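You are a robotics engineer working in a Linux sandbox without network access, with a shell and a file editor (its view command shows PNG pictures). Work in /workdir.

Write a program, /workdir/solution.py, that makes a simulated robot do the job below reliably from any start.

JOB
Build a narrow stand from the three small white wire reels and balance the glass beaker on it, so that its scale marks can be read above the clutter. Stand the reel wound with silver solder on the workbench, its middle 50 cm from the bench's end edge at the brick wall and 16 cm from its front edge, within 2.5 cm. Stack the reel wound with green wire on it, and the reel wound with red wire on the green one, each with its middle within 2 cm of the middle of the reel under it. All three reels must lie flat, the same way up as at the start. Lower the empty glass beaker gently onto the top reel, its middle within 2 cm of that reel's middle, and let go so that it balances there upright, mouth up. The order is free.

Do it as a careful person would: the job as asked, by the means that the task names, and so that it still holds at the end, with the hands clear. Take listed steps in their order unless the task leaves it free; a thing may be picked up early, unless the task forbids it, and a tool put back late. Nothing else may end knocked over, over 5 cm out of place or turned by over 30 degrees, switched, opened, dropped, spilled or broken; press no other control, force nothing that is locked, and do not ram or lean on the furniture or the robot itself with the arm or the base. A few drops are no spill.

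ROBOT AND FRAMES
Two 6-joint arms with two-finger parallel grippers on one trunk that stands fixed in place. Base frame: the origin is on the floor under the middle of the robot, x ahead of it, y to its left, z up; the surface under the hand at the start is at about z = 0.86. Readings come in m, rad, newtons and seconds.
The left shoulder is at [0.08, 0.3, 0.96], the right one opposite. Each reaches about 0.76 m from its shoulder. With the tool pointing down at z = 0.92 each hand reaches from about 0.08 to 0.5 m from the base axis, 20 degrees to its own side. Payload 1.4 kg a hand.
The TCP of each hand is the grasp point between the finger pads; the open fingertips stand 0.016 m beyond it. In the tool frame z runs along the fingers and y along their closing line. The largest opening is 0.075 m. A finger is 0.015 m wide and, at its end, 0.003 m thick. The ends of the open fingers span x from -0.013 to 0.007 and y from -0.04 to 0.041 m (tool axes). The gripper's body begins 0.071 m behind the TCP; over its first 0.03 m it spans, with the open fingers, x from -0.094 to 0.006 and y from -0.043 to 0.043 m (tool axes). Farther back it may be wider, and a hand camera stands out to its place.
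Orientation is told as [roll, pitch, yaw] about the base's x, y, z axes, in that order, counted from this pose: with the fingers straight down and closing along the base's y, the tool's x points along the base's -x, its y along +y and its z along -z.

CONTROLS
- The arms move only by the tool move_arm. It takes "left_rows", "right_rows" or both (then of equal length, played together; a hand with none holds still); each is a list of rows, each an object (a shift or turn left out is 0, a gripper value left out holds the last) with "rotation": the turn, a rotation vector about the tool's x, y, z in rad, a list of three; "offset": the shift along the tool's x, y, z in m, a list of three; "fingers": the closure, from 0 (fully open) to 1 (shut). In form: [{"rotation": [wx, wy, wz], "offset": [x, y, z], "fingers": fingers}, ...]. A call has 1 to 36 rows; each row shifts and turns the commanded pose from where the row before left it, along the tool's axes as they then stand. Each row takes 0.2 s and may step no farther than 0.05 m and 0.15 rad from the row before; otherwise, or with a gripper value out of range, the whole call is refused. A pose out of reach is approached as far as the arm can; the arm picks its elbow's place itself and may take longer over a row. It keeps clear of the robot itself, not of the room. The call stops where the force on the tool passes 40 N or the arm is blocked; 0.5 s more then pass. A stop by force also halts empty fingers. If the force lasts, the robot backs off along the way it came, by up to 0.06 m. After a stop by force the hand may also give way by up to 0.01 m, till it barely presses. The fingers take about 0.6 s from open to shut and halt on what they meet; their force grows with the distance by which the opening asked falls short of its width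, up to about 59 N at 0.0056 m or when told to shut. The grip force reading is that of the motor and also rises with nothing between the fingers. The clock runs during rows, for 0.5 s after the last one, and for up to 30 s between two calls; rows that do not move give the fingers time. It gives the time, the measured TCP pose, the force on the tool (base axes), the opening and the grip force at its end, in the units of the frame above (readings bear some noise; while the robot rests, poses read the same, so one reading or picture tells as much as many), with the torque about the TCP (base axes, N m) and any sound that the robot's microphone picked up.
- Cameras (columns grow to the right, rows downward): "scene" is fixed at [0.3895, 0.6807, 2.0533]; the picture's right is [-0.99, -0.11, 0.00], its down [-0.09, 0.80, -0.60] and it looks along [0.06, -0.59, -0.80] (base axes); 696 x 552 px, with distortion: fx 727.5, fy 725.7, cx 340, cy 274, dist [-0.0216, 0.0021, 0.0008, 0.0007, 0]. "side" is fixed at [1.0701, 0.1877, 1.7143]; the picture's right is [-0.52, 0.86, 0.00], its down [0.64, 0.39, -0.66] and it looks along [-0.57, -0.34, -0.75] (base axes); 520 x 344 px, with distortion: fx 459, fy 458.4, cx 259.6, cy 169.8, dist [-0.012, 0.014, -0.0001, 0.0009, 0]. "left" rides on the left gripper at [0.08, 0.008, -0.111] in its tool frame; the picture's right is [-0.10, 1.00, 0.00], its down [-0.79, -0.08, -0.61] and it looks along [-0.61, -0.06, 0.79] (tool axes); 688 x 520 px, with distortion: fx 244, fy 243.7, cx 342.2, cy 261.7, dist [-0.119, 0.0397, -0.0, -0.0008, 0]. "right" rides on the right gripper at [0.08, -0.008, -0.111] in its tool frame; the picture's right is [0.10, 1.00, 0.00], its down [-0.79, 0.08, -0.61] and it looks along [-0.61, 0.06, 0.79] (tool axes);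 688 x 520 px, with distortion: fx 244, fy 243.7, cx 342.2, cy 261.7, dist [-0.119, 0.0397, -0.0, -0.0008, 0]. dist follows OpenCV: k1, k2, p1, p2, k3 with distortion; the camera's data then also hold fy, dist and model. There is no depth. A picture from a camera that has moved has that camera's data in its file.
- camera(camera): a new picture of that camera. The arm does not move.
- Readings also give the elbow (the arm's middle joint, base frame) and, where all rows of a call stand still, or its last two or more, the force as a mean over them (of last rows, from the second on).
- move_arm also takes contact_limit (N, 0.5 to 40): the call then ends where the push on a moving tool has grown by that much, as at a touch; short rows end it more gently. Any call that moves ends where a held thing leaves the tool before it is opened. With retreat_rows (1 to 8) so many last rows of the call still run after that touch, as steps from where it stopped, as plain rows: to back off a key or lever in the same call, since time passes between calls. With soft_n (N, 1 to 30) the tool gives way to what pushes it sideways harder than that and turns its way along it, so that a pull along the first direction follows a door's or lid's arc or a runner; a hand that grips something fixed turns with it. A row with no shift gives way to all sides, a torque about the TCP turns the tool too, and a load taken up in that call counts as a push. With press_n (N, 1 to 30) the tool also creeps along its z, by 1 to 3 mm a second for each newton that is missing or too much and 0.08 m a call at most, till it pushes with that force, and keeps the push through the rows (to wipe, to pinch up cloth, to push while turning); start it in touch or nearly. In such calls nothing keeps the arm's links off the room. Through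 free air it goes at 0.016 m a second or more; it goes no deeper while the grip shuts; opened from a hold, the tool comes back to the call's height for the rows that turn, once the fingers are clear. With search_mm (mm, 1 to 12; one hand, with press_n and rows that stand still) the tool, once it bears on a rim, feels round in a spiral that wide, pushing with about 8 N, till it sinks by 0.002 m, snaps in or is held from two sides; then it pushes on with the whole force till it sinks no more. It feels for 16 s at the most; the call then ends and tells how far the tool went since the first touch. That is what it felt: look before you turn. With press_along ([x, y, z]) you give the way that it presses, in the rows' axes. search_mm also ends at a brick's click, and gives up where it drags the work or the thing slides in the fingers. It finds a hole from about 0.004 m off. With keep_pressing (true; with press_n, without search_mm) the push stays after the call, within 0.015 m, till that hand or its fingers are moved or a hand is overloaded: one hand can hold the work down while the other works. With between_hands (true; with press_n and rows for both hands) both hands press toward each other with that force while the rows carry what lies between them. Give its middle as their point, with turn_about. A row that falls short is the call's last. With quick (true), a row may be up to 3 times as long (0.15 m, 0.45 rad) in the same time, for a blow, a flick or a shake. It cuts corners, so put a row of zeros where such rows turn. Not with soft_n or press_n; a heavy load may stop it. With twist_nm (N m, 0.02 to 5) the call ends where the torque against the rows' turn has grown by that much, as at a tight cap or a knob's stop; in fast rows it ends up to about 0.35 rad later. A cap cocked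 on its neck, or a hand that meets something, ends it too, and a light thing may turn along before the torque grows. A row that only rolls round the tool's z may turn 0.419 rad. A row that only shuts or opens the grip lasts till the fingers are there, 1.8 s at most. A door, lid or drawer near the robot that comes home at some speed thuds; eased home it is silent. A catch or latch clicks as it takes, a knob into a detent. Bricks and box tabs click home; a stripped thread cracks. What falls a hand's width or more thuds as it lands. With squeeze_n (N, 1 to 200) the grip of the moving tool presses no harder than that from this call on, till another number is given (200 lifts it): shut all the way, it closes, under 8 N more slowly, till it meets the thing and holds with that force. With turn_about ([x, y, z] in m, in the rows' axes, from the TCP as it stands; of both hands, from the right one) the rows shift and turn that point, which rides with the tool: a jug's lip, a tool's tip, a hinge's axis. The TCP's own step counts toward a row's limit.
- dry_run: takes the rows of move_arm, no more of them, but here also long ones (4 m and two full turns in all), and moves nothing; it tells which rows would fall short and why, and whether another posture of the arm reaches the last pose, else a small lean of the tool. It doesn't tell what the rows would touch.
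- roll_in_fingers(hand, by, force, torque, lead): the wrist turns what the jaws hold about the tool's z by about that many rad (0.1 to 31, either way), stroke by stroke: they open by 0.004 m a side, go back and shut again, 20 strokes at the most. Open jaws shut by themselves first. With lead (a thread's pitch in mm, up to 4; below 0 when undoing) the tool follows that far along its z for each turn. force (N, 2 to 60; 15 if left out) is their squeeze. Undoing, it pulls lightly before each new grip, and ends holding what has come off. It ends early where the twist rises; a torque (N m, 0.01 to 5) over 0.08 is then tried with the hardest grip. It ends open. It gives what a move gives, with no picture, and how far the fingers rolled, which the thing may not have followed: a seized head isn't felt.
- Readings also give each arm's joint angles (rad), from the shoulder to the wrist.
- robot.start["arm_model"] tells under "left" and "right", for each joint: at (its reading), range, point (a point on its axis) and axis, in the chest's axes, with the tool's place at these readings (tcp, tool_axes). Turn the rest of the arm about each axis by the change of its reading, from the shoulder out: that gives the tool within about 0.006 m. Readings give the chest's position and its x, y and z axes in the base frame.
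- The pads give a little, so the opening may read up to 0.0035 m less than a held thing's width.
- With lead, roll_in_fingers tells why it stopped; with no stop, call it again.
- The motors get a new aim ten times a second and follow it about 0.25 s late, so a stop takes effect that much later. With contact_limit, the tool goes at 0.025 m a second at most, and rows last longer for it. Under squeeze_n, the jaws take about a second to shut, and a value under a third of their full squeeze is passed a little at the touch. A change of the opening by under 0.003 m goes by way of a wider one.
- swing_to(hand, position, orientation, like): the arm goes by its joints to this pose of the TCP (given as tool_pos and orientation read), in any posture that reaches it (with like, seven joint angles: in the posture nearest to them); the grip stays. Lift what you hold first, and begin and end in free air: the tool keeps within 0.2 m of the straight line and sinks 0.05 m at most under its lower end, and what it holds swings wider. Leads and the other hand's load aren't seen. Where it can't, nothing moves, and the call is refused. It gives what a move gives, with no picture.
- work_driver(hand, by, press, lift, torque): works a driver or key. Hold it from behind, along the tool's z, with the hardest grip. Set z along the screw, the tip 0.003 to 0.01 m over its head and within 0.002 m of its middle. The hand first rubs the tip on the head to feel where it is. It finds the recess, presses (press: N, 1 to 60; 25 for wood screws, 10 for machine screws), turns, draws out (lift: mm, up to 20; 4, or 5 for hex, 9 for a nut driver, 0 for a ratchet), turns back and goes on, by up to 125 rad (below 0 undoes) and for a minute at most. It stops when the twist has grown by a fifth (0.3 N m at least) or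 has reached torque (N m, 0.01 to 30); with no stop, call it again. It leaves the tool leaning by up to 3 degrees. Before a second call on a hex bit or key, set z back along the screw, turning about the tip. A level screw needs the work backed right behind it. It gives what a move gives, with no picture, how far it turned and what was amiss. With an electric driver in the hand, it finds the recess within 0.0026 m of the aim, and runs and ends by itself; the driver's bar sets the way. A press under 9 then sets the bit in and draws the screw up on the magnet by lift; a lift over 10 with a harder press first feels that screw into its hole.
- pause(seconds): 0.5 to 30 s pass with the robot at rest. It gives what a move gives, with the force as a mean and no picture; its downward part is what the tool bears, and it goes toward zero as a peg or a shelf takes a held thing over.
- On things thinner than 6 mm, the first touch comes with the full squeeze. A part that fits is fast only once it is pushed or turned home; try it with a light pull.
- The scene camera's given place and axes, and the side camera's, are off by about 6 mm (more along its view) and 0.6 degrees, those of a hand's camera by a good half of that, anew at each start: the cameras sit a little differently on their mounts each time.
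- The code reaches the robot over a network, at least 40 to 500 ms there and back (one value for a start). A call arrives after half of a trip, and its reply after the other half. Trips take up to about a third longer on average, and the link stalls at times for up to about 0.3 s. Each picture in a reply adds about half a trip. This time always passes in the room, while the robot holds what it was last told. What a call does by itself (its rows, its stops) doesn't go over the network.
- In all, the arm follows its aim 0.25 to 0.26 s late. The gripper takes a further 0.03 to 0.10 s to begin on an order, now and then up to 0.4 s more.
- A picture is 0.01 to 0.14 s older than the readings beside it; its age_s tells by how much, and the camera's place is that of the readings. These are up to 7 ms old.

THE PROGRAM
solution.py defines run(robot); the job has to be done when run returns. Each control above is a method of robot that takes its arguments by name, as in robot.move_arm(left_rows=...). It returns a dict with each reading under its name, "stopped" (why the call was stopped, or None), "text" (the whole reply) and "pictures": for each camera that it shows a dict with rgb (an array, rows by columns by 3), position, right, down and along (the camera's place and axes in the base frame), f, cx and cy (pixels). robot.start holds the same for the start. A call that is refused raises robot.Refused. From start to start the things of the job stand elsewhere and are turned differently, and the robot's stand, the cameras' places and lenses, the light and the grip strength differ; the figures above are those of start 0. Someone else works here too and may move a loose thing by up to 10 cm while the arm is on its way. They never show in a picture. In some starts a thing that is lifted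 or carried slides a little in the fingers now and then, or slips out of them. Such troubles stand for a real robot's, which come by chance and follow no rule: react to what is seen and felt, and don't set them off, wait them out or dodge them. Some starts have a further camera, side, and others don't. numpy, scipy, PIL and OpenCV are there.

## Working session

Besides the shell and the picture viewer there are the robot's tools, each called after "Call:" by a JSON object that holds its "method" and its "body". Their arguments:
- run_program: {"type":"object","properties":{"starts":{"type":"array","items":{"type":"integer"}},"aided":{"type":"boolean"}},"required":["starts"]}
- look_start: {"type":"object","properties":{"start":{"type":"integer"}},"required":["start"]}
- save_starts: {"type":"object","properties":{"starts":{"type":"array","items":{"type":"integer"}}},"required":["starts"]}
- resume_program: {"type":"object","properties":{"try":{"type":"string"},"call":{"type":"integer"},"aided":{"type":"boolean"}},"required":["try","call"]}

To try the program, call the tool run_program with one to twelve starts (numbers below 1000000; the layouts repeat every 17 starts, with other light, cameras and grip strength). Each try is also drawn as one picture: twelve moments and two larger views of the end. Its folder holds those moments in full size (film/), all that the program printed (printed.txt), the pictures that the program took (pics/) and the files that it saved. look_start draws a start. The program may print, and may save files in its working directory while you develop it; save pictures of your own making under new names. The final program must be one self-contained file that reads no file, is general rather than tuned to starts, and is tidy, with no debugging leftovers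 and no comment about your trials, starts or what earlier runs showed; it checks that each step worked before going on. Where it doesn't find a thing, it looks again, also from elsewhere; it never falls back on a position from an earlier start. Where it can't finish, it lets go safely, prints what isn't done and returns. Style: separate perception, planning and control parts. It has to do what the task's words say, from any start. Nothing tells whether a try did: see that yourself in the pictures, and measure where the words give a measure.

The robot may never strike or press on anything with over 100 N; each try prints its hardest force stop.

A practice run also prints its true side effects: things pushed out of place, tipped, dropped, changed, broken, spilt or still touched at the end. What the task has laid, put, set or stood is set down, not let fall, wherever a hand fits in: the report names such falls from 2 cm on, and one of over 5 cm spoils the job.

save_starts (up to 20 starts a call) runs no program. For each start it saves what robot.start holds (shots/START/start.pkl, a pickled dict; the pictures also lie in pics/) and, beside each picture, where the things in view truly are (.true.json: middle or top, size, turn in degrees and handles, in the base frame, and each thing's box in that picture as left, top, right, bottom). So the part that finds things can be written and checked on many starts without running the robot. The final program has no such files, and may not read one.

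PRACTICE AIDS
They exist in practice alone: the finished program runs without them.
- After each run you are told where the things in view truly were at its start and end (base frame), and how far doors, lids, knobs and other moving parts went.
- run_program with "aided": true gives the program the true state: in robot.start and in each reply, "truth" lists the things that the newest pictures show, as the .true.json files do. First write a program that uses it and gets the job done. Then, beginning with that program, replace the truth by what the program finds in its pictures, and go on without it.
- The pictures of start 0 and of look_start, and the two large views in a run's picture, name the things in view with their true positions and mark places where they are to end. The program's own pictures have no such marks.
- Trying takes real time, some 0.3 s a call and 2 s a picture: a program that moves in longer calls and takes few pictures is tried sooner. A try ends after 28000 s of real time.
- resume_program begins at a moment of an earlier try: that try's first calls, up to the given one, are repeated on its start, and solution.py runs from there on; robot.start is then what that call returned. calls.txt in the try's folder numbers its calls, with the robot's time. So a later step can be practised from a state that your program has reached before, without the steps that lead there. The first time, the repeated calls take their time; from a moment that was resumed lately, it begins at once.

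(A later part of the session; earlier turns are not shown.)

```bash
cd /workdir && ls && wc -l src/*.py && cat src/30_arm.py
```

```text
build.sh
common.py
dev_tail.py
ed.py
gal.py
lg.sh
mkset.py
pics
probe_lib.py
runs
set.pkl
shots
show.py
sm.sh
sol.py
solution.py
src
src_v010
src_v012
start0
t_bench.py
t_bias.py
t_cal.py
t_col.py
t_dip.py
t_find.py
t_fit.py
t_hand.py
t_held.py
t_l2.py
t_lead.py
t_lens.py
t_mask.py
t_nob.py
t_one.py
t_plan.py
t_reg.py
t_spot.py
t_stress.py
t_tip.py
t_touch.py
t_unwrap.py
t_vice.py
   76 src/00_head.py
  110 src/10_view.py
   90 src/11_bench.py
  313 src/12_things.py
   67 src/13_fixed.py
  101 src/20_reach.py
  238 src/21_routes.py
  109 src/30_arm.py
  118 src/31_hand.py
  179 src/32_transfer.py
  217 src/40_job.py
 1618 total
# --------------------------------------------------------------------------------------------
# Control
# --------------------------------------------------------------------------------------------

MOST_ROWS = 36
FREE_STEP, CAREFUL_STEP, TOUCH_STEP, TURN_STEP = 0.04, 0.02, 0.0025, 0.1
MOST_LEAD, MOST_LEAD_TURN = np.array([0.02, 0.02, 0.055]), 0.09
BEYOND_FRICTION = np.array([22.0, 18.0, 10.0])
CRUISE_HEIGHT = 0.18


def turn_vector(rotation):
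    return Rotation.from_matrix(rotation).as_rotvec()


class Arm:
    """A soft arm, steered so that its readings, not just its commands, get to a pose."""

    def __init__(self, robot, side):
        self.robot, self.side = robot, side
        self.position = self.axes = self.opening = self.force = None
        self.read(robot.start)
        self.aim, self.aim_axes = self.position, self.axes

    def read(self, reply):
        self.position = np.array(reply[f"{self.side}_tool_pos"])
        attitude = Rotation.from_euler("xyz", reply[f"{self.side}_orientation"])
        self.axes = attitude.as_matrix() @ TOOL_DOWN
        self.opening = reply[f"{self.side}_gripper_width"]
        self.force = np.array(reply[f"{self.side}_contact_force"])

    def play(self, rows, **options):
        rows = rows + [{"offset": [0.0, 0.0, 0.0]}]
        for first in range(0, len(rows), MOST_ROWS):
            options[f"{self.side}_rows"] = rows[first:first + MOST_ROWS]
            reply = self.robot.move_arm(**options)
            self.read(reply)
            if reply["stopped"] or "out of reach" in reply["text"]:
                self.aim, self.aim_axes = self.position, self.axes
                raise Failure(reply["stopped"] or f"the {self.side} arm is at the end of its reach")

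    def rows_to(self, aim, aim_axes, step):
        """Rows that take the commanded pose straight to a new one."""
        shift, rotation = aim - self.aim, turn_vector(self.aim_axes.T @ aim_axes)
        count = int(max(np.linalg.norm(shift) / step, np.linalg.norm(rotation) / TURN_STEP)) + 1
        rows = [{"offset": (shift / count @ self.aim_axes @ turn(rotation * k / count)).tolist(),
                 "rotation": (rotation / count).tolist()} for k in range(count)]
        self.aim, self.aim_axes = aim, aim_axes
        return rows

    def follow(self, poses, step=CAREFUL_STEP):
        """Go through poses, the command keeping the lead that it has on the readings."""
        lead = np.clip(self.aim - self.position, -MOST_LEAD, MOST_LEAD)
        lead_turn = np.clip(turn_vector(self.aim_axes @ self.axes.T), -MOST_LEAD_TURN, MOST_LEAD_TURN)
        self.play([row for position, axes in poses
                   for row in self.rows_to(position + lead, turn(lead_turn) @ axes, step)])

    def settle(self, poses, within, step=CAREFUL_STEP):
        """Go through poses and make up for friction till the last is reached; yield to obstacles."""
        def miss():
            return np.linalg.norm(poses[-1][0] - self.position)

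        self.follow(poses, step)
        for _ in range(5):
            before = miss()
            if before < within:
                return
            self.follow(poses[-1:])
            if miss() > 0.7 * before and np.any(np.abs(self.force) > BEYOND_FRICTION):
                self.play(self.rows_to(self.position, self.axes, CAREFUL_STEP))
                raise Failure(f"the {self.side} hand met something")
        if miss() > within + 0.01:
            raise Failure(f"the {self.side} hand did not get where it was sent")

    def travel(self, position, heading, lean):
        """Take the empty hand up, across over everything, and down to a pose in free air."""
        cruise = max(BENCH_Z + CRUISE_HEIGHT, position[2])
        if self.position[2] < cruise - 0.03:
            now = np.arctan2(-self.axes[0, 1], self.axes[1, 1]), np.arccos(-self.axes[2, 2].clip(-1, 1))
            self.settle([easy_pose(self.side, flat(self.position) + z * UP, *now)
                         for z in np.linspace(self.position[2], cruise, 4)[1:]], 0.02, FREE_STEP)
        self.settle([easy_pose(self.side, place, heading, lean, back_cost=1.0)
                     for place in (flat(position) + cruise * UP, position)], 0.015, FREE_STEP)

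    def park(self):
        place = on_bench(ARM_BASES[self.side] + [0.24, 0, 0], CRUISE_HEIGHT + 0.01)
        if np.linalg.norm(place - self.position) > 0.03:
            self.travel(place, 0.0, np.radians(35))

    def touch_down(self, gap):
        """Sink in small steps till the readings stop following, then take the push off again.

        Friction also holds the readings back, so a halt short of the expected gap has to last longer.
        """
        start, axes, push = self.position, self.axes, 0.0
        for _ in range(40):
            before = self.position[2]
            left = gap - (start[2] - before)
            if left < -0.018:
                break
            self.follow([(flat(start) + (before - TOUCH_STEP) * UP, axes)])
            sunk = before - self.position[2]
            push = 0.0 if sunk > 0.6 * TOUCH_STEP else push + TOUCH_STEP - sunk
            if push > 0.004 + np.clip(2.5 * (left - sunk - 0.002), 0, 0.018):
                self.play(self.rows_to(self.aim + (push + 0.002) * UP, self.aim_axes, CAREFUL_STEP))
                return
        raise Failure(f"the {self.side} hand found nothing to set its load on")
```

```bash
cd /workdir && cat src/31_hand.py src/32_transfer.py
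```

```text
LIFTS = (-0.015, 0.0, 0.015)
LOOK_BACK, LOOK_HEIGHT, LOOK_LEAN = 0.085, 0.17, np.radians(42)
FULL_OPENING, SQUEEZE = 0.075, 35


class Hand(Arm):
    """An arm that sees.

    It learns where its camera sits (`lens`), how its tool is tilted against the readings (`twist`)
    and by how much its readings differ from the fixed cameras' map (`offset`).
    """

    def __init__(self, robot, side):
        super().__init__(robot, side)
        view = View(robot.start["pictures"][side])
        self.mount, self.mount_axes = (view.origin - self.position) @ self.axes, self.axes.T @ view.axes
        self.lens, self.twist, self.offset = self.mount, np.eye(3), np.zeros(3)

    @property
    def true_axes(self):
        return self.axes @ self.twist

    def look(self):
        view = View(self.robot.camera(camera=self.side)["pictures"][self.side])
        self.axes = view.axes @ self.mount_axes.T
        self.position = view.origin - self.axes @ self.mount
        view.origin = self.position + self.true_axes @ self.lens
        view.axes = self.true_axes @ self.mount_axes
        return view

    def learn_lens(self):
        """Look at the open fingertips against the white bench till both stand out."""
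        greys = []
        for out, share in ((0.35, 0.9), (0.38, 0.6), (0.42, 0.3), (0.4, 1.0), (0.32, 0.5)):
            place = on_bench([out, share * ARM_BASES[self.side][1]], CRUISE_HEIGHT - 0.02)
            self.travel(place, heading_of(self.side, place), np.radians(10))
            view = self.look()
            greys.append(view.grey)
            shift = lens_shift(view, np.max(greys, axis=0), self.position, self.true_axes)
            if shift is not None and len(greys) > 1:
                self.lens = self.lens + shift
                return

    def level_by(self, view, sighting):
        """Take a standing thing's axis for the true vertical; return its foot, so corrected."""
        righting = turn(np.cross(sighting.axis, UP))
        self.twist = self.axes.T @ righting @ self.true_axes
        view.correct((righting - np.eye(3)) @ (view.origin - self.position), righting)
        return self.position + righting @ (sighting.foot - self.position)

    def unrolled(self, position, axes):
        """The pose to ask for so that the fingers truly close along a level line."""
        ahead = unit(np.cross(axes[:, 1], UP))
        return position, turn(-(axes @ turn_vector(self.twist) @ ahead) * ahead) @ axes

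    def find(self, view, thing, foot, spread):
        """The foot of a thing that stands somewhere around a place, or None."""
        for _, sighting in find_thing(view, thing, foot + scatter(spread, LIFTS), STANDING):
            if sighting.match >= thing.good_match:
                return self.level_by(view, sighting)
        return None

    def locate(self, view, thing, foot, spread, plain=True):
        """The foot of a thing that stands close to where it is expected, or None."""
        sighting = fit_outline(view, thing, foot, UP, STANDING, sight_shifts(view, foot, spread), plain)
        if sighting.match < thing.good_match or not is_sighted(view, thing, sighting):
            return None
        return self.level_by(view, sighting)

    def track(self, view, thing, foot):
        """The foot of a thing that should not have moved since the last look."""
        sighting = fit_outline(view, thing, foot, UP, STANDING, sight_shifts(view, foot, 0.012))
        if sighting.match >= 0.88 * thing.good_match:
            seen = self.level_by(view, sighting)
            if np.linalg.norm(seen - foot) < 0.02:
                return seen
        raise Failure(f"the {thing.name} is no longer where it was")

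    def see_stack(self, place, things, skew):
        """The feet of as many of the things as stand on each other at a place of the map."""
        view = self.look_over(place + 0.05 * (BEAKER in things) * UP, skew)
        reels, feet = [thing for thing in things if thing.is_reel], []
        for count in range(len(reels), 0, -1):
            feet = feet or self.see_reels(view, reels[:count], place + self.offset)
        if len(reels) == len(feet) < len(things):
            beaker = level_sighting(view, BEAKER, feet[-1] + REEL_HEIGHT * UP)
            feet += [] if beaker is None else [beaker]
        return feet

    def see_reels(self, view, reels, base):
        """The feet of a pile of reels, read from its top down; none if that top isn't up there."""
        expected = base + (len(reels) - 1) * REEL_HEIGHT * UP
        feet = [self.locate(view, reels[-1], expected, 0.035)]
        if feet[0] is None or apart(feet[0], expected) > 0.05:
            return []
        for reel in reels[-2::-1]:
            below = feet[0] - REEL_HEIGHT * UP
            seen = level_sighting(view, reel, below)
            if seen is None and abs(feet[-1][2] - expected[2]) > 0.4 * REEL_HEIGHT:
                return []
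            feet.insert(0, below if seen is None else seen)
        return feet

    def look_over(self, place, skew=0.0):
        """A view of a place of the map from above and behind."""
        heading = heading_of(self.side, place, skew)
        self.travel(place + LOOK_HEIGHT * UP + self.offset - LOOK_BACK * forward(heading),
                    heading, LOOK_LEAN)
        return self.look()

    def open(self):
        closure = max(1 - self.opening / FULL_OPENING, 0)
        self.play([{"fingers": closure * share} for share in (0.8, 0.5, 0.0)])

    def shut(self):
        self.play([{"fingers": 1.0}], squeeze_n=SQUEEZE)


SLIDES = scatter(0.009, np.arange(-0.036, 0.006, 0.0015))
HOVER_GAP = 0.012


class Transfer:
    """One carry, from the first look at the thing till the open hand is clear of it."""

    def __init__(self, hand, carry, support=None, support_foot=None):
        """`support_foot` is where this hand has seen the reel that the thing is to stand on."""
        self.hand, self.carry, self.support, self.support_foot = hand, carry, support, support_foot
        self.grasp, self.thing = carry.grasp, carry.grasp.thing
        self.skew = carry.way[0].skew
        self.gripped_foot = self.held_foot = self.held_axis = None
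        self.stops_made, self.trail = [], []
        self.last_place = carry.start

    def run(self):
        foot = self.first_look()
        try:
            self.take(self.close_in(foot))
            self.convey()
            self.lower_to(self.line_up() if self.support else self.as_read(self.carry.end)[2])
        except Failure:
            self.put_back()
            raise
        finally:
            self.withdraw()

    def as_read(self, place):
        """A place of the map in the hand's readings, true to what it saw at both ends of the way."""
        start, end, first = self.carry.start, self.carry.end, self.hand.offset
        if self.support is None:
            return place + first
        last = self.support_foot + self.support.height * UP - end
        last[2] = max(last[2], first[2] - 0.004)
        share = apart(place, start) / max(apart(place, start) + apart(place, end), 1e-6)
        return place + (1 - share) * first + share * last

    def first_look(self):
        hand, start = self.hand, self.carry.start
        view, expected = hand.look_over(on_bench(start), self.skew), start + hand.offset
        foot = hand.locate(view, self.thing, expected, 0.03)
        if foot is None or apart(foot, expected) > 0.028:
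            raise Failure(f"the {self.thing.name} is not where it was")
        return foot

    def stop_pose(self, foot, stop):
        position, axes = self.grasp.pose(foot, self.skew, *stop)
        if stop == self.grasp.approach[0]:
            heading = heading_of(self.hand.side, foot, self.skew)
            position, axes = easy_pose(self.hand.side, position, heading, self.grasp.lean)
        return self.hand.unrolled(position, axes)

    def close_in(self, foot):
        """Bring the open fingers round the thing, looking at it anew at each stop."""
        hand = self.hand
        for stop in self.grasp.approach:
            slack = np.array([0.003, 0.003 if self.thing.is_reel else 0.0015, 0.003])
            slack += 0.01 if not self.stops_made else [0.003, 0, 0.003] if any(stop) else 0
            self.stops_made.append(stop)
            for leniency in np.linspace(1, 2, 6):
                hand.settle([self.stop_pose(foot, stop)], slack.max())
                foot = hand.track(hand.look(), self.thing, foot)
                position, axes = self.stop_pose(foot, stop)
                miss = [np.cross(axes[:, 1], UP), axes[:, 1], UP] @ (position - hand.position)
                if np.all(np.abs(miss) < leniency * slack):
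                    break
            else:
                raise Failure(f"the fingers did not line up with the {self.thing.name}")
        hand.offset = foot - self.carry.start
        return foot

    def take(self, foot):
        hand = self.hand
        hand.shut()
        if not self.holding():
            raise Failure(f"the fingers missed the {self.thing.name}")
        view = hand.look()
        sighting = fit_outline(view, self.thing, foot, UP, STANDING, scatter(0.006, step=0.001))
        self.note_load(sighting if sighting.match >= LEAST_MATCH else Sighting(foot, UP, 0.0))
        self.gripped_foot = self.held_foot

    def holding(self):
        return -0.008 < self.hand.opening - 2 * self.thing.radius < 0.006

    def note_load(self, sighting):
        self.held_foot = (sighting.foot - self.hand.position) @ self.hand.true_axes
        self.held_axis = sighting.axis @ self.hand.true_axes

    def load(self):
        """The foot and the axis of the thing in the fingers."""
        axes = self.hand.true_axes
        return self.hand.position + axes @ self.held_foot, axes @ self.held_axis

    def check_load(self, view):
        """See how the thing sits in the fingers now."""
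        if not self.holding():
            raise Failure(f"the {self.thing.name} slipped out of the fingers")
        plain = self.thing.is_reel
        unmoved = snap_outline(view, self.thing, *self.load(), FROZEN, plain)
        slid = fit_outline(view, self.thing, *self.load(), HELD, SLIDES, plain)
        sighting = slid if slid.match > unmoved.match + 0.15 else unmoved
        if sighting.match < 0.8 * LEAST_MATCH:
            raise Failure(f"the {self.thing.name} is not seen in the fingers")
        self.note_load(sighting)

    def move_along(self, leg):
        poses = []
        for point in leg:
            _, axes = self.hand.unrolled(*self.grasp.pose(point.place, point.skew))
            poses.append((self.as_read(point.place) - axes @ self.hand.twist @ self.held_foot, axes))
        self.skew = leg[-1].skew
        self.hand.settle(poses, 0.006)

    def convey(self):
        """Carry the thing leg by leg; give up where it has slid too far to be carried on safely."""
        for leg in legs_of(self.carry.way):
            self.trail += leg
            self.move_along(leg)
            self.check_load(self.hand.look())
            slide = np.linalg.norm(self.held_foot - self.gripped_foot)
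            if slide > 0.005 + 0.12 * self.thing.height and apart(leg[-1].place, self.carry.end) > 0.06:
                raise Failure(f"the {self.thing.name} slid in the fingers")

    def check_support(self, view, may_be_cut_off):
        """See where the reel below stands, unless the picture's border cuts it off."""
        foot = self.hand.locate(view, self.support, self.support_foot, 0.02, plain=False)
        front = self.support_foot + REEL_RADIUS * unit(flat(view.origin - self.support_foot))
        if foot is not None:
            self.support_foot = foot
        elif view.shows(view.project(front)) or not may_be_cut_off:
            raise Failure(f"the {self.support.name} is not where it was put")

    def line_up(self):
        """Hold the thing upright and centred just over its support; return the support's top."""
        hand = self.hand
        for looks_left in range(5, -1, -1):
            view = hand.look()
            self.check_support(view, may_be_cut_off=looks_left < 5)
            self.check_load(view)
            foot, axis = self.load()
            target = self.support_foot + (REEL_HEIGHT + HOVER_GAP) * UP
            if not looks_left or apart(foot, target) < 0.003 and abs(foot[2] - target[2]) < 0.006:
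                break
            axes = turn(np.cross(axis, UP)) @ hand.axes
            if axis[2] > np.cos(0.04) or np.isinf(span(hand.side, hand.position, axes)):
                axes = hand.axes
            hand.settle([(target - axes @ hand.twist @ self.held_foot, axes)], 0.004)
        if apart(foot, target) > 0.008:
            raise Failure(f"the {self.thing.name} did not line up with the {self.support.name}")
        return target[2] - HOVER_GAP

    def lower_to(self, height):
        self.hand.touch_down(self.load()[0][2] - height)

    def put_back(self):
        """Set a thing that is still held down at the last haven that it passed."""
        if not self.trail or not self.holding():
            return
        havens = [number for number, point in enumerate(self.trail) if point.haven]
        back = self.trail[havens[-1]:][::-1]
        for leg in legs_of(back) if len(back) > 1 else []:
            with suppress(Failure):
                self.move_along(leg)
        self.lower_to(self.as_read(back[-1].place)[2] - CARRY_GAP)

    def withdraw(self):
        """Open the fingers and leave by the way in."""
        hand, (*stops, here) = self.hand, self.stops_made
        if self.trail:
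            self.last_place = on_bench(hand.position - hand.offset)
        hand.open()
        foot = 2 * hand.position - self.grasp.pose(hand.position, self.skew, *here)[0]
        if len(stops) > 1:
            hand.settle([(self.stop_pose(foot, stop)[0], hand.axes) for stop in stops[:0:-1]], 0.012)
        if stops:
            hand.follow([self.stop_pose(foot, stops[0])])
```

```bash
cd /workdir && cat src/00_head.py src/40_job.py dev_tail.py build.sh
```

```text
"""Stack three wire reels at a marked-off spot of the bench and stand the beaker on them.

Perception  finds the bench's edges and fits outlines of the reels and the beaker to pictures.
Planning    chooses hand, tool lean and a low, clear way over the bench for each carry.
Control     steers the soft arms by their readings and by what the hand cameras see.
Job         strings the carries together and checks each of them.
"""
from collections import Counter
from contextlib import suppress
from dataclasses import dataclass
from functools import cached_property

import cv2
import numpy as np
from scipy import ndimage, sparse
from scipy.optimize import least_squares
from scipy.sparse.csgraph import dijkstra
from scipy.spatial.transform import Rotation

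BENCH_Z = 0.86
FROM_END_EDGE = 0.50
FROM_FRONT_EDGE = 0.16

UP = np.array([0.0, 0.0, 1.0])
TOOL_DOWN = np.diag([-1.0, 1.0, -1.0])


@dataclass(frozen=True)
class Thing:
    """A round thing, and the share of its outline that a hand's camera usually sees at least."""
    name: str
    radius: float
    height: float
    is_reel: bool = True
    good_match: float = 0.6


REEL_RADIUS, REEL_HEIGHT, WINDING_RADIUS, FLANGE = 0.026, 0.028, 0.0207, 0.002
SOLDER = Thing("solder reel", REEL_RADIUS, REEL_HEIGHT)
GREEN = Thing("green reel", REEL_RADIUS, REEL_HEIGHT)
RED = Thing("red reel", REEL_RADIUS, REEL_HEIGHT)
BEAKER = Thing("beaker", radius=0.0345, height=0.095, is_reel=False, good_match=0.48)
STACK = (SOLDER, GREEN, RED, BEAKER)


class Failure(Exception):
    """A step did not work."""


def unit(v):
    return v / np.linalg.norm(v, axis=-1, keepdims=True)


def flat(v):
    """The level part of a vector."""
    return np.array([v[0], v[1], 0.0])


def on_bench(xy, height=0.0):
    xy = np.asarray(xy, float)[..., :2]
    return np.concatenate([xy, np.full(xy.shape[:-1] + (1,), BENCH_Z + height)], axis=-1)


def apart(a, b):
    """Level distance of two points."""
    return float(np.hypot(a[0] - b[0], a[1] - b[1]))


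def turn(vector):
    return Rotation.from_rotvec(vector).as_matrix()


def mesh(*axes):
    return np.stack(np.meshgrid(*axes, indexing="ij"), axis=-1)


# --------------------------------------------------------------------------------------------
# Job
# --------------------------------------------------------------------------------------------

SEARCH_PLACES = on_bench(mesh(np.array([0.46, 0.62]), np.arange(-0.4, 0.36, 0.15))).reshape(-1, 3)
MOST_CARRIES = 20
NEAT, STACK_LIMIT, GOAL_LIMIT = 0.01, 0.016, 0.02


def crookedness(feet):
    """The largest level step between things that stand on each other."""
    return max(map(apart, feet, feet[1:]), default=0.0)


class Job:
    """Keeps the map of the four things and works toward the finished stack."""

    def __init__(self, robot):
        self.hands = {side: Hand(robot, side) for side in ARM_BASES}
        self.cameras = [FixedCamera(robot, name) for name in ("scene", "side")
                        if name in robot.start["pictures"]]
        self.feet, self.stack = {}, []
        self.placings = Counter()
        self.goal = self.surroundings = None

    def do(self):
        self.survey()
        for _ in range(MOST_CARRIES):
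            if not self.unfinished():
                return
            self.attempt(*self.next_carry())
        if self.unfinished():
            raise Failure("too many carries went wrong")

    def park(self):
        for hand in self.hands.values():
            hand.park()

    def overview(self):
        self.park()
        for camera in self.cameras:
            camera.refresh()

    def use(self, side):
        """A hand, with the other one out of its way."""
        for hand in self.hands.values():
            if hand.side != side:
                hand.park()
        return self.hands[side]

    def survey(self):
        """Find the things, the goal and the clutter."""
        self.overview()
        for side in self.hands:
            self.use(side).learn_lens()
        sighted = {thing: self.search(thing) for thing in (GREEN, SOLDER, RED, BEAKER)}
        self.overview()
        for camera in self.cameras:
            camera.register({thing: on_bench(foot) for thing, (_, foot) in sighted.items()})
        for thing in reversed(STACK):
            self.note(thing, *sighted[thing])
        benches = [camera.bench for camera in self.cameras if camera.bench]
        if not benches:
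            raise Failure("the bench's edges were not found")
        self.goal = np.mean([bench.goal for bench in benches
                             if apart(bench.goal, benches[0].goal) < 0.03], axis=0)
        taken, vice = zip(*(camera.clutter(self.feet) for camera in self.cameras))
        self.surroundings = Surroundings(benches[0], np.all(taken, axis=0), np.any(vice, axis=0))

    def search(self, thing, last_hand=None):
        """The hand that finds a thing on the bench, and the foot that it sees.

        It looks where the fixed cameras suspect the thing and where it last was, then everywhere.
        """
        hints = sorted((pair for camera in self.cameras for pair in camera.candidates(thing)),
                       key=lambda pair: -pair[0])
        hints = [sighting.foot for _, sighting in hints[:4]]
        last = [on_bench(self.feet[thing])] if thing in self.feet else []
        tried = []
        for place in hints[:1] + last + hints[1:] + list(SEARCH_PLACES):
            if any(apart(place, other) < 0.04 for other in tried):
                continue
            tried.append(place)
            side = "left" if place[1] > 0 else "right"
            hand = self.use(last_hand.side if last_hand and apart(place, last[0]) < 0.05 else side)
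            foot = hand.find(hand.look_over(place), thing, place + hand.offset, 0.12)
            if foot is not None and apart(foot, place + hand.offset) > 0.045:
                place = on_bench(foot - hand.offset)
                foot = hand.find(hand.look_over(place), thing, place + hand.offset, 0.045)
            if foot is not None:
                hand.offset[2] = foot[2] - BENCH_Z
                return hand, foot
        raise Failure(f"the {thing.name} was not found standing on the bench")

    def spot(self, thing, place, spread):
        """Where the fixed cameras see a thing near a place, or None."""
        spots = [camera.spot(thing, place, spread) for camera in self.cameras]
        spots = sorted((spot for spot in spots if spot is not None), key=lambda spot: apart(spot, place))
        return np.mean([spot for spot in spots if apart(spot, spots[0]) < 0.02], axis=0) if spots else None

    def note(self, thing, hand, foot):
        """Enter a thing that a hand has seen on the bench into the map."""
        guess = on_bench(foot - hand.offset)
        spot = self.spot(thing, guess, 0.03)
        self.feet[thing] = guess if spot is None else on_bench(spot)
        hand.offset = foot - self.feet[thing]

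    def inspect_stack(self, hand):
        """See which of the stacked things are still there and how they stand; return their feet.

        What seems missing or crooked is looked at from both sides as well.
        """
        if not self.stack:
            return []
        base, looks = self.feet[SOLDER], []
        for skew in (0.0, 0.35, -0.35):
            looks.append(hand.see_stack(base, self.stack, skew))
            if len(looks[-1]) == len(self.stack) and crookedness(looks[-1]) < NEAT:
                break
        seen = min(looks, key=lambda feet: (-len(feet), crookedness(feet)))
        self.stack = self.stack[:len(seen)]
        for thing, foot in zip(self.stack, seen):
            self.feet[thing] = base + foot - seen[0]
        return seen

    def review(self, hand, doubtful):
        """Bring the map up to date from the fixed cameras, and by a hand where they fail."""
        self.overview()
        if self.stack and self.stack[-1].is_reel:
            top = self.stack[-1]
            spot = self.spot(top, self.feet[top], 0.03)
            shift = 0 if spot is None else flat(spot - self.feet[top])
            self.feet.update({thing: self.feet[thing] + shift for thing in self.stack})
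        for thing in STACK[len(self.stack):]:
            spot = None if thing in doubtful else self.spot(thing, on_bench(self.feet[thing]), 0.015)
            if spot is None:
                self.note(thing, *self.search(thing, hand if thing in doubtful else None))
            else:
                self.feet[thing] = on_bench(spot)

    def confirm_beaker(self):
        """Let the fixed cameras tell whether the beaker stands on the top reel."""
        self.overview()
        if RED not in self.stack or self.spot(BEAKER, self.place_of(BEAKER)[0], 0.02) is None:
            raise Failure("the beaker is not seen on the stack")
        self.stack.append(BEAKER)

    def place_of(self, thing):
        """Where a thing belongs, and the reel under it."""
        if thing is SOLDER:
            return self.goal, None
        support = STACK[STACK.index(thing) - 1]
        return self.feet[support] + support.height * UP, support

    def unfinished(self):
        """The things from the lowest one on that is not in its place."""
        for level, thing in enumerate(self.stack):
            worth_redoing = thing is self.stack[-1] and thing.is_reel and self.placings[thing] < 3
            limit = NEAT if worth_redoing else GOAL_LIMIT if thing is SOLDER else STACK_LIMIT
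            if apart(self.feet[thing], self.place_of(thing)[0]) > limit:
                return STACK[level:]
        return STACK[len(self.stack):]

    def next_carry(self):
        """The next carry, and whether it ends in the thing's place."""
        thing = self.unfinished()[0]
        end = self.place_of(thing)[0]
        if thing in self.stack[:-1]:
            carry = plan_aside(self.surroundings, self.feet, self.stack[-1])
        else:
            carry = plan_carry(self.surroundings, self.feet, thing, end, self.unfinished()[1:])
        if np.isinf(carry.cost):
            raise Failure(f"no hand can bring the {thing.name} to its place")
        return carry, carry.end is end

    def attempt(self, carry, final):
        """Do a carry and see what came of it."""
        hand, thing = self.use(carry.grasp.side), carry.grasp.thing
        support, support_foot = self.place_of(thing)[1] if final else None, None
        if support:
            seen = self.inspect_stack(hand)
            if support not in self.stack:
                print(f"Looking again: the {support.name} is not where it was put.")
                self.review(hand, [support])
                return
            support_foot = seen[STACK.index(support)]
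        transfer, doubtful = Transfer(hand, carry, support, support_foot), []
        try:
            transfer.run()
            self.placings[thing] += final
        except Failure as failure:
            print(f"Looking again: {failure}.")
            self.surroundings.setbacks.append(carry)
            doubtful.append(thing)
        self.feet[thing] = transfer.last_place if doubtful else carry.end
        self.stack = [other for other in self.stack if other is not thing]
        if thing is STACK[len(self.stack)] and apart(self.feet[thing], self.place_of(thing)[0]) < 0.05:
            self.stack.append(thing)
        topped = BEAKER in self.stack
        if thing in self.stack or doubtful and transfer.trail:
            self.inspect_stack(hand)
        if topped and BEAKER not in self.stack:
            self.confirm_beaker()
        self.review(hand, doubtful)


def run(robot):
    job = Job(robot)
    try:
        job.do()
        print("Done: the three reels are stacked and the beaker stands on them.")
    except (Failure, robot.Refused) as failure:
        print(f"Stopped: {failure}. Not in place: {', '.join(t.name for t in job.unfinished())}.")
        try:
            job.park()
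        except (Failure, robot.Refused) as stuck:
            print(f"The hands are not parked: {stuck}.")


# ---- development only: logging against truth ----
import time as _time, pickle as _pickle, traceback as _tb
_N={SOLDER:'solder reel',GREEN:'green wire reel',RED:'red wire reel',BEAKER:'lab beaker'}
_S={'n':0,'t':0,'truth':{},'fits':[],'depth':0}
_f=None
def _log(*a):
    print(f"[{_S['n']} {_S['t']:.0f}]",*a,file=_f,flush=True)
def _mm(v): return np.round(np.asarray(v)*1000,1).tolist()
def _deg(v): return np.round(np.degrees(v),1).tolist()
class _Robot:
    def __init__(s,r): s.r=r; s.start=r.start; s.Refused=r.Refused; s.note(r.start)
    def note(s,r):
        if _S['n']>900 or _time.time()-_S.setdefault('t0',_time.time())>2400: raise RuntimeError('dev cap')
        _S['t']=r.get('time',_S['t'])
        for t in r.get('truth') or []:
            if 'centre' in t: _S['truth'][t['name']]=t
    def camera(s,**k):
        r=s.r.camera(**k); _S['n']+=1; s.note(r); _S['cam']=k['camera']; _S['pic']=_S['n']; return r
    def move_arm(s,**k):
        r=s.r.move_arm(**k); _S['n']+=1; s.note(r); _S['last']=r
        if r['stopped'] or 'sound' in r['text'].lower() or 'heard' in r['text'].lower(): _log('REPLY',r['stopped'],[l for l in r['text'].splitlines() if not l.startswith(('left_','right_','chest','time'))])
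        return r
def _true(th):
    t=_S['truth'].get(_N[th])
    return None if t is None else (np.array([*t['centre'][:2],t['foot_top_z'][0]]),t['tilt'])
def _wrap(owner,name,after=None,before=None):
    f=getattr(owner,name) if owner else globals()[name]
    def g(*a,**k):
        if before: before(*a,**k)
        r=f(*a,**k)
        if after: after(r,*a,**k)
        return r
    if owner: setattr(owner,name,g)
    else: globals()[name]=g
def _fit(r,view,th,foot,axis,loose,shifts=None,plain=True):
    if view.focal[0]>300: return
    covered=not plain
    t=_true(th)
    _S['fits'].append((_S['pic'],_S['cam'],view.origin,view.axes,th.name,foot,axis,loose,covered,r.foot,r.axis,r.match,t))
    _log('   fit',th.name[:3],'m%.2f'%r.match,'d',_mm(r.foot-foot),'ax',_deg(r.axis[:2]),*(('err',_mm(r.foot-t[0]),'z',_mm(t[0][2]-BENCH_Z),'tilt',t[1]) if t else ()),'H'*(loose is HELD)+'F'*(loose is FROZEN)+'L'*(loose is LEVEL))
def _play(r,s,rows,**k):
    _log('  mv',s.side[0],len(rows),_mm(s.position),'lead',_mm(s.aim-s.position),_deg(turn_vector(s.aim_axes@s.axes.T)),'F',_S['last'][s.side+'_contact_force'],'w',_mm(s.opening))
def _plan(c,*a):
    _log('PLAN',c.grasp.thing.name,c.grasp.side,_deg(c.grasp.lean),_deg([c.way[0].skew,c.way[-1].skew]),_mm(c.start),_mm(c.end),'%.2f'%c.cost)
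_wrap(None,'fit_outline',_fit); _wrap(Arm,'play',_play); _wrap(Job,'next_carry',lambda r,s:_plan(r[0]))
_wrap(None,'lens_shift',lambda r,*a:_log('   lens',None if r is None else _mm(r)))
_wrap(Hand,'level_by',lambda r,s,*a:_log('   twist',s.side[0],_deg(turn_vector(s.twist)),'foot',_mm(r)))
for _c in (Transfer,Job,Arm):
    for _n in ('close_in','take','convey','line_up','put_back','withdraw','touch_down','overview','search','inspect_stack','review'):
        if _n in vars(_c): _wrap(_c,_n,before=lambda s,*a,_n=_n,**k:_log('>'+_n,*[x.name for x in a if isinstance(x,Thing)]))
def _held(r,view,th,foot,axis,loose,plain=True,*a):
    if loose is FROZEN: _fit(r,view,th,foot,axis,loose,None,plain)
_wrap(None,'snap_outline',_held)
def _map(r,s,*a):
    _log('MAP',len(s.stack),[(th.name[:3],_mm((f-_true(th)[0])[:2]) if _true(th) else _mm(f)) for th,f in s.feet.items()],'off',[_mm(h.offset) for h in s.hands.values()],'miss',[_mm(apart(s.feet[t],s.place_of(t)[0])) for t in s.stack],'true',[_mm((_true(t)[0]-_true(b)[0])[:2]) for b,t in zip(s.stack,s.stack[1:]) if _true(t)])
_wrap(Job,'review',_map); _wrap(Job,'survey',_map)
_wrap(FixedCamera,'spot',lambda r,s,th,*a:r is None and _log('   nospot',s.name,th.name))
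def _goal():
    for t in _S['start'].get('truth') or []:
        if t['name']=='workbench right end': return np.array(t.get('top',t.get('centre')))[:2]+[-.03,.17]
_wrap(Job,'survey',lambda r,s:_log('GOAL',_mm(s.goal),[_mm(c.bench.goal[:2]) for c in s.cameras if c.bench],'true',_goal()))
_run=run
_DROP_SIDE=False
def run(robot):
    global _f,print
    import builtins
    _f=open('log.txt','w'); _S['start']=robot.start; t0=_time.process_time()
    def print(*a,**k):
        builtins.print(*a,**k)
        if 'file' not in k: _log('PRINT',*a)
    r=_Robot(robot)
    if _DROP_SIDE: r.start=dict(r.start,pictures={k:v for k,v in r.start['pictures'].items() if k!='side'})
    try: _run(r)
    except Exception: _log(_tb.format_exc()); builtins.print(_tb.format_exc()[-600:])
    builtins.print('calls',_S['n'],'time',_S['t'],'cpu %.0f'%(_time.process_time()-t0))
    _pickle.dump(_S['fits'],open('fits.pkl','wb'))
#!/bin/bash
cd /workdir; cat src/[0-9]*.py > sol.py; [ "$1" = run ] && cat sol.py dev_tail.py > solution.py; [ "$1" = final ] && cp sol.py solution.py; true
```

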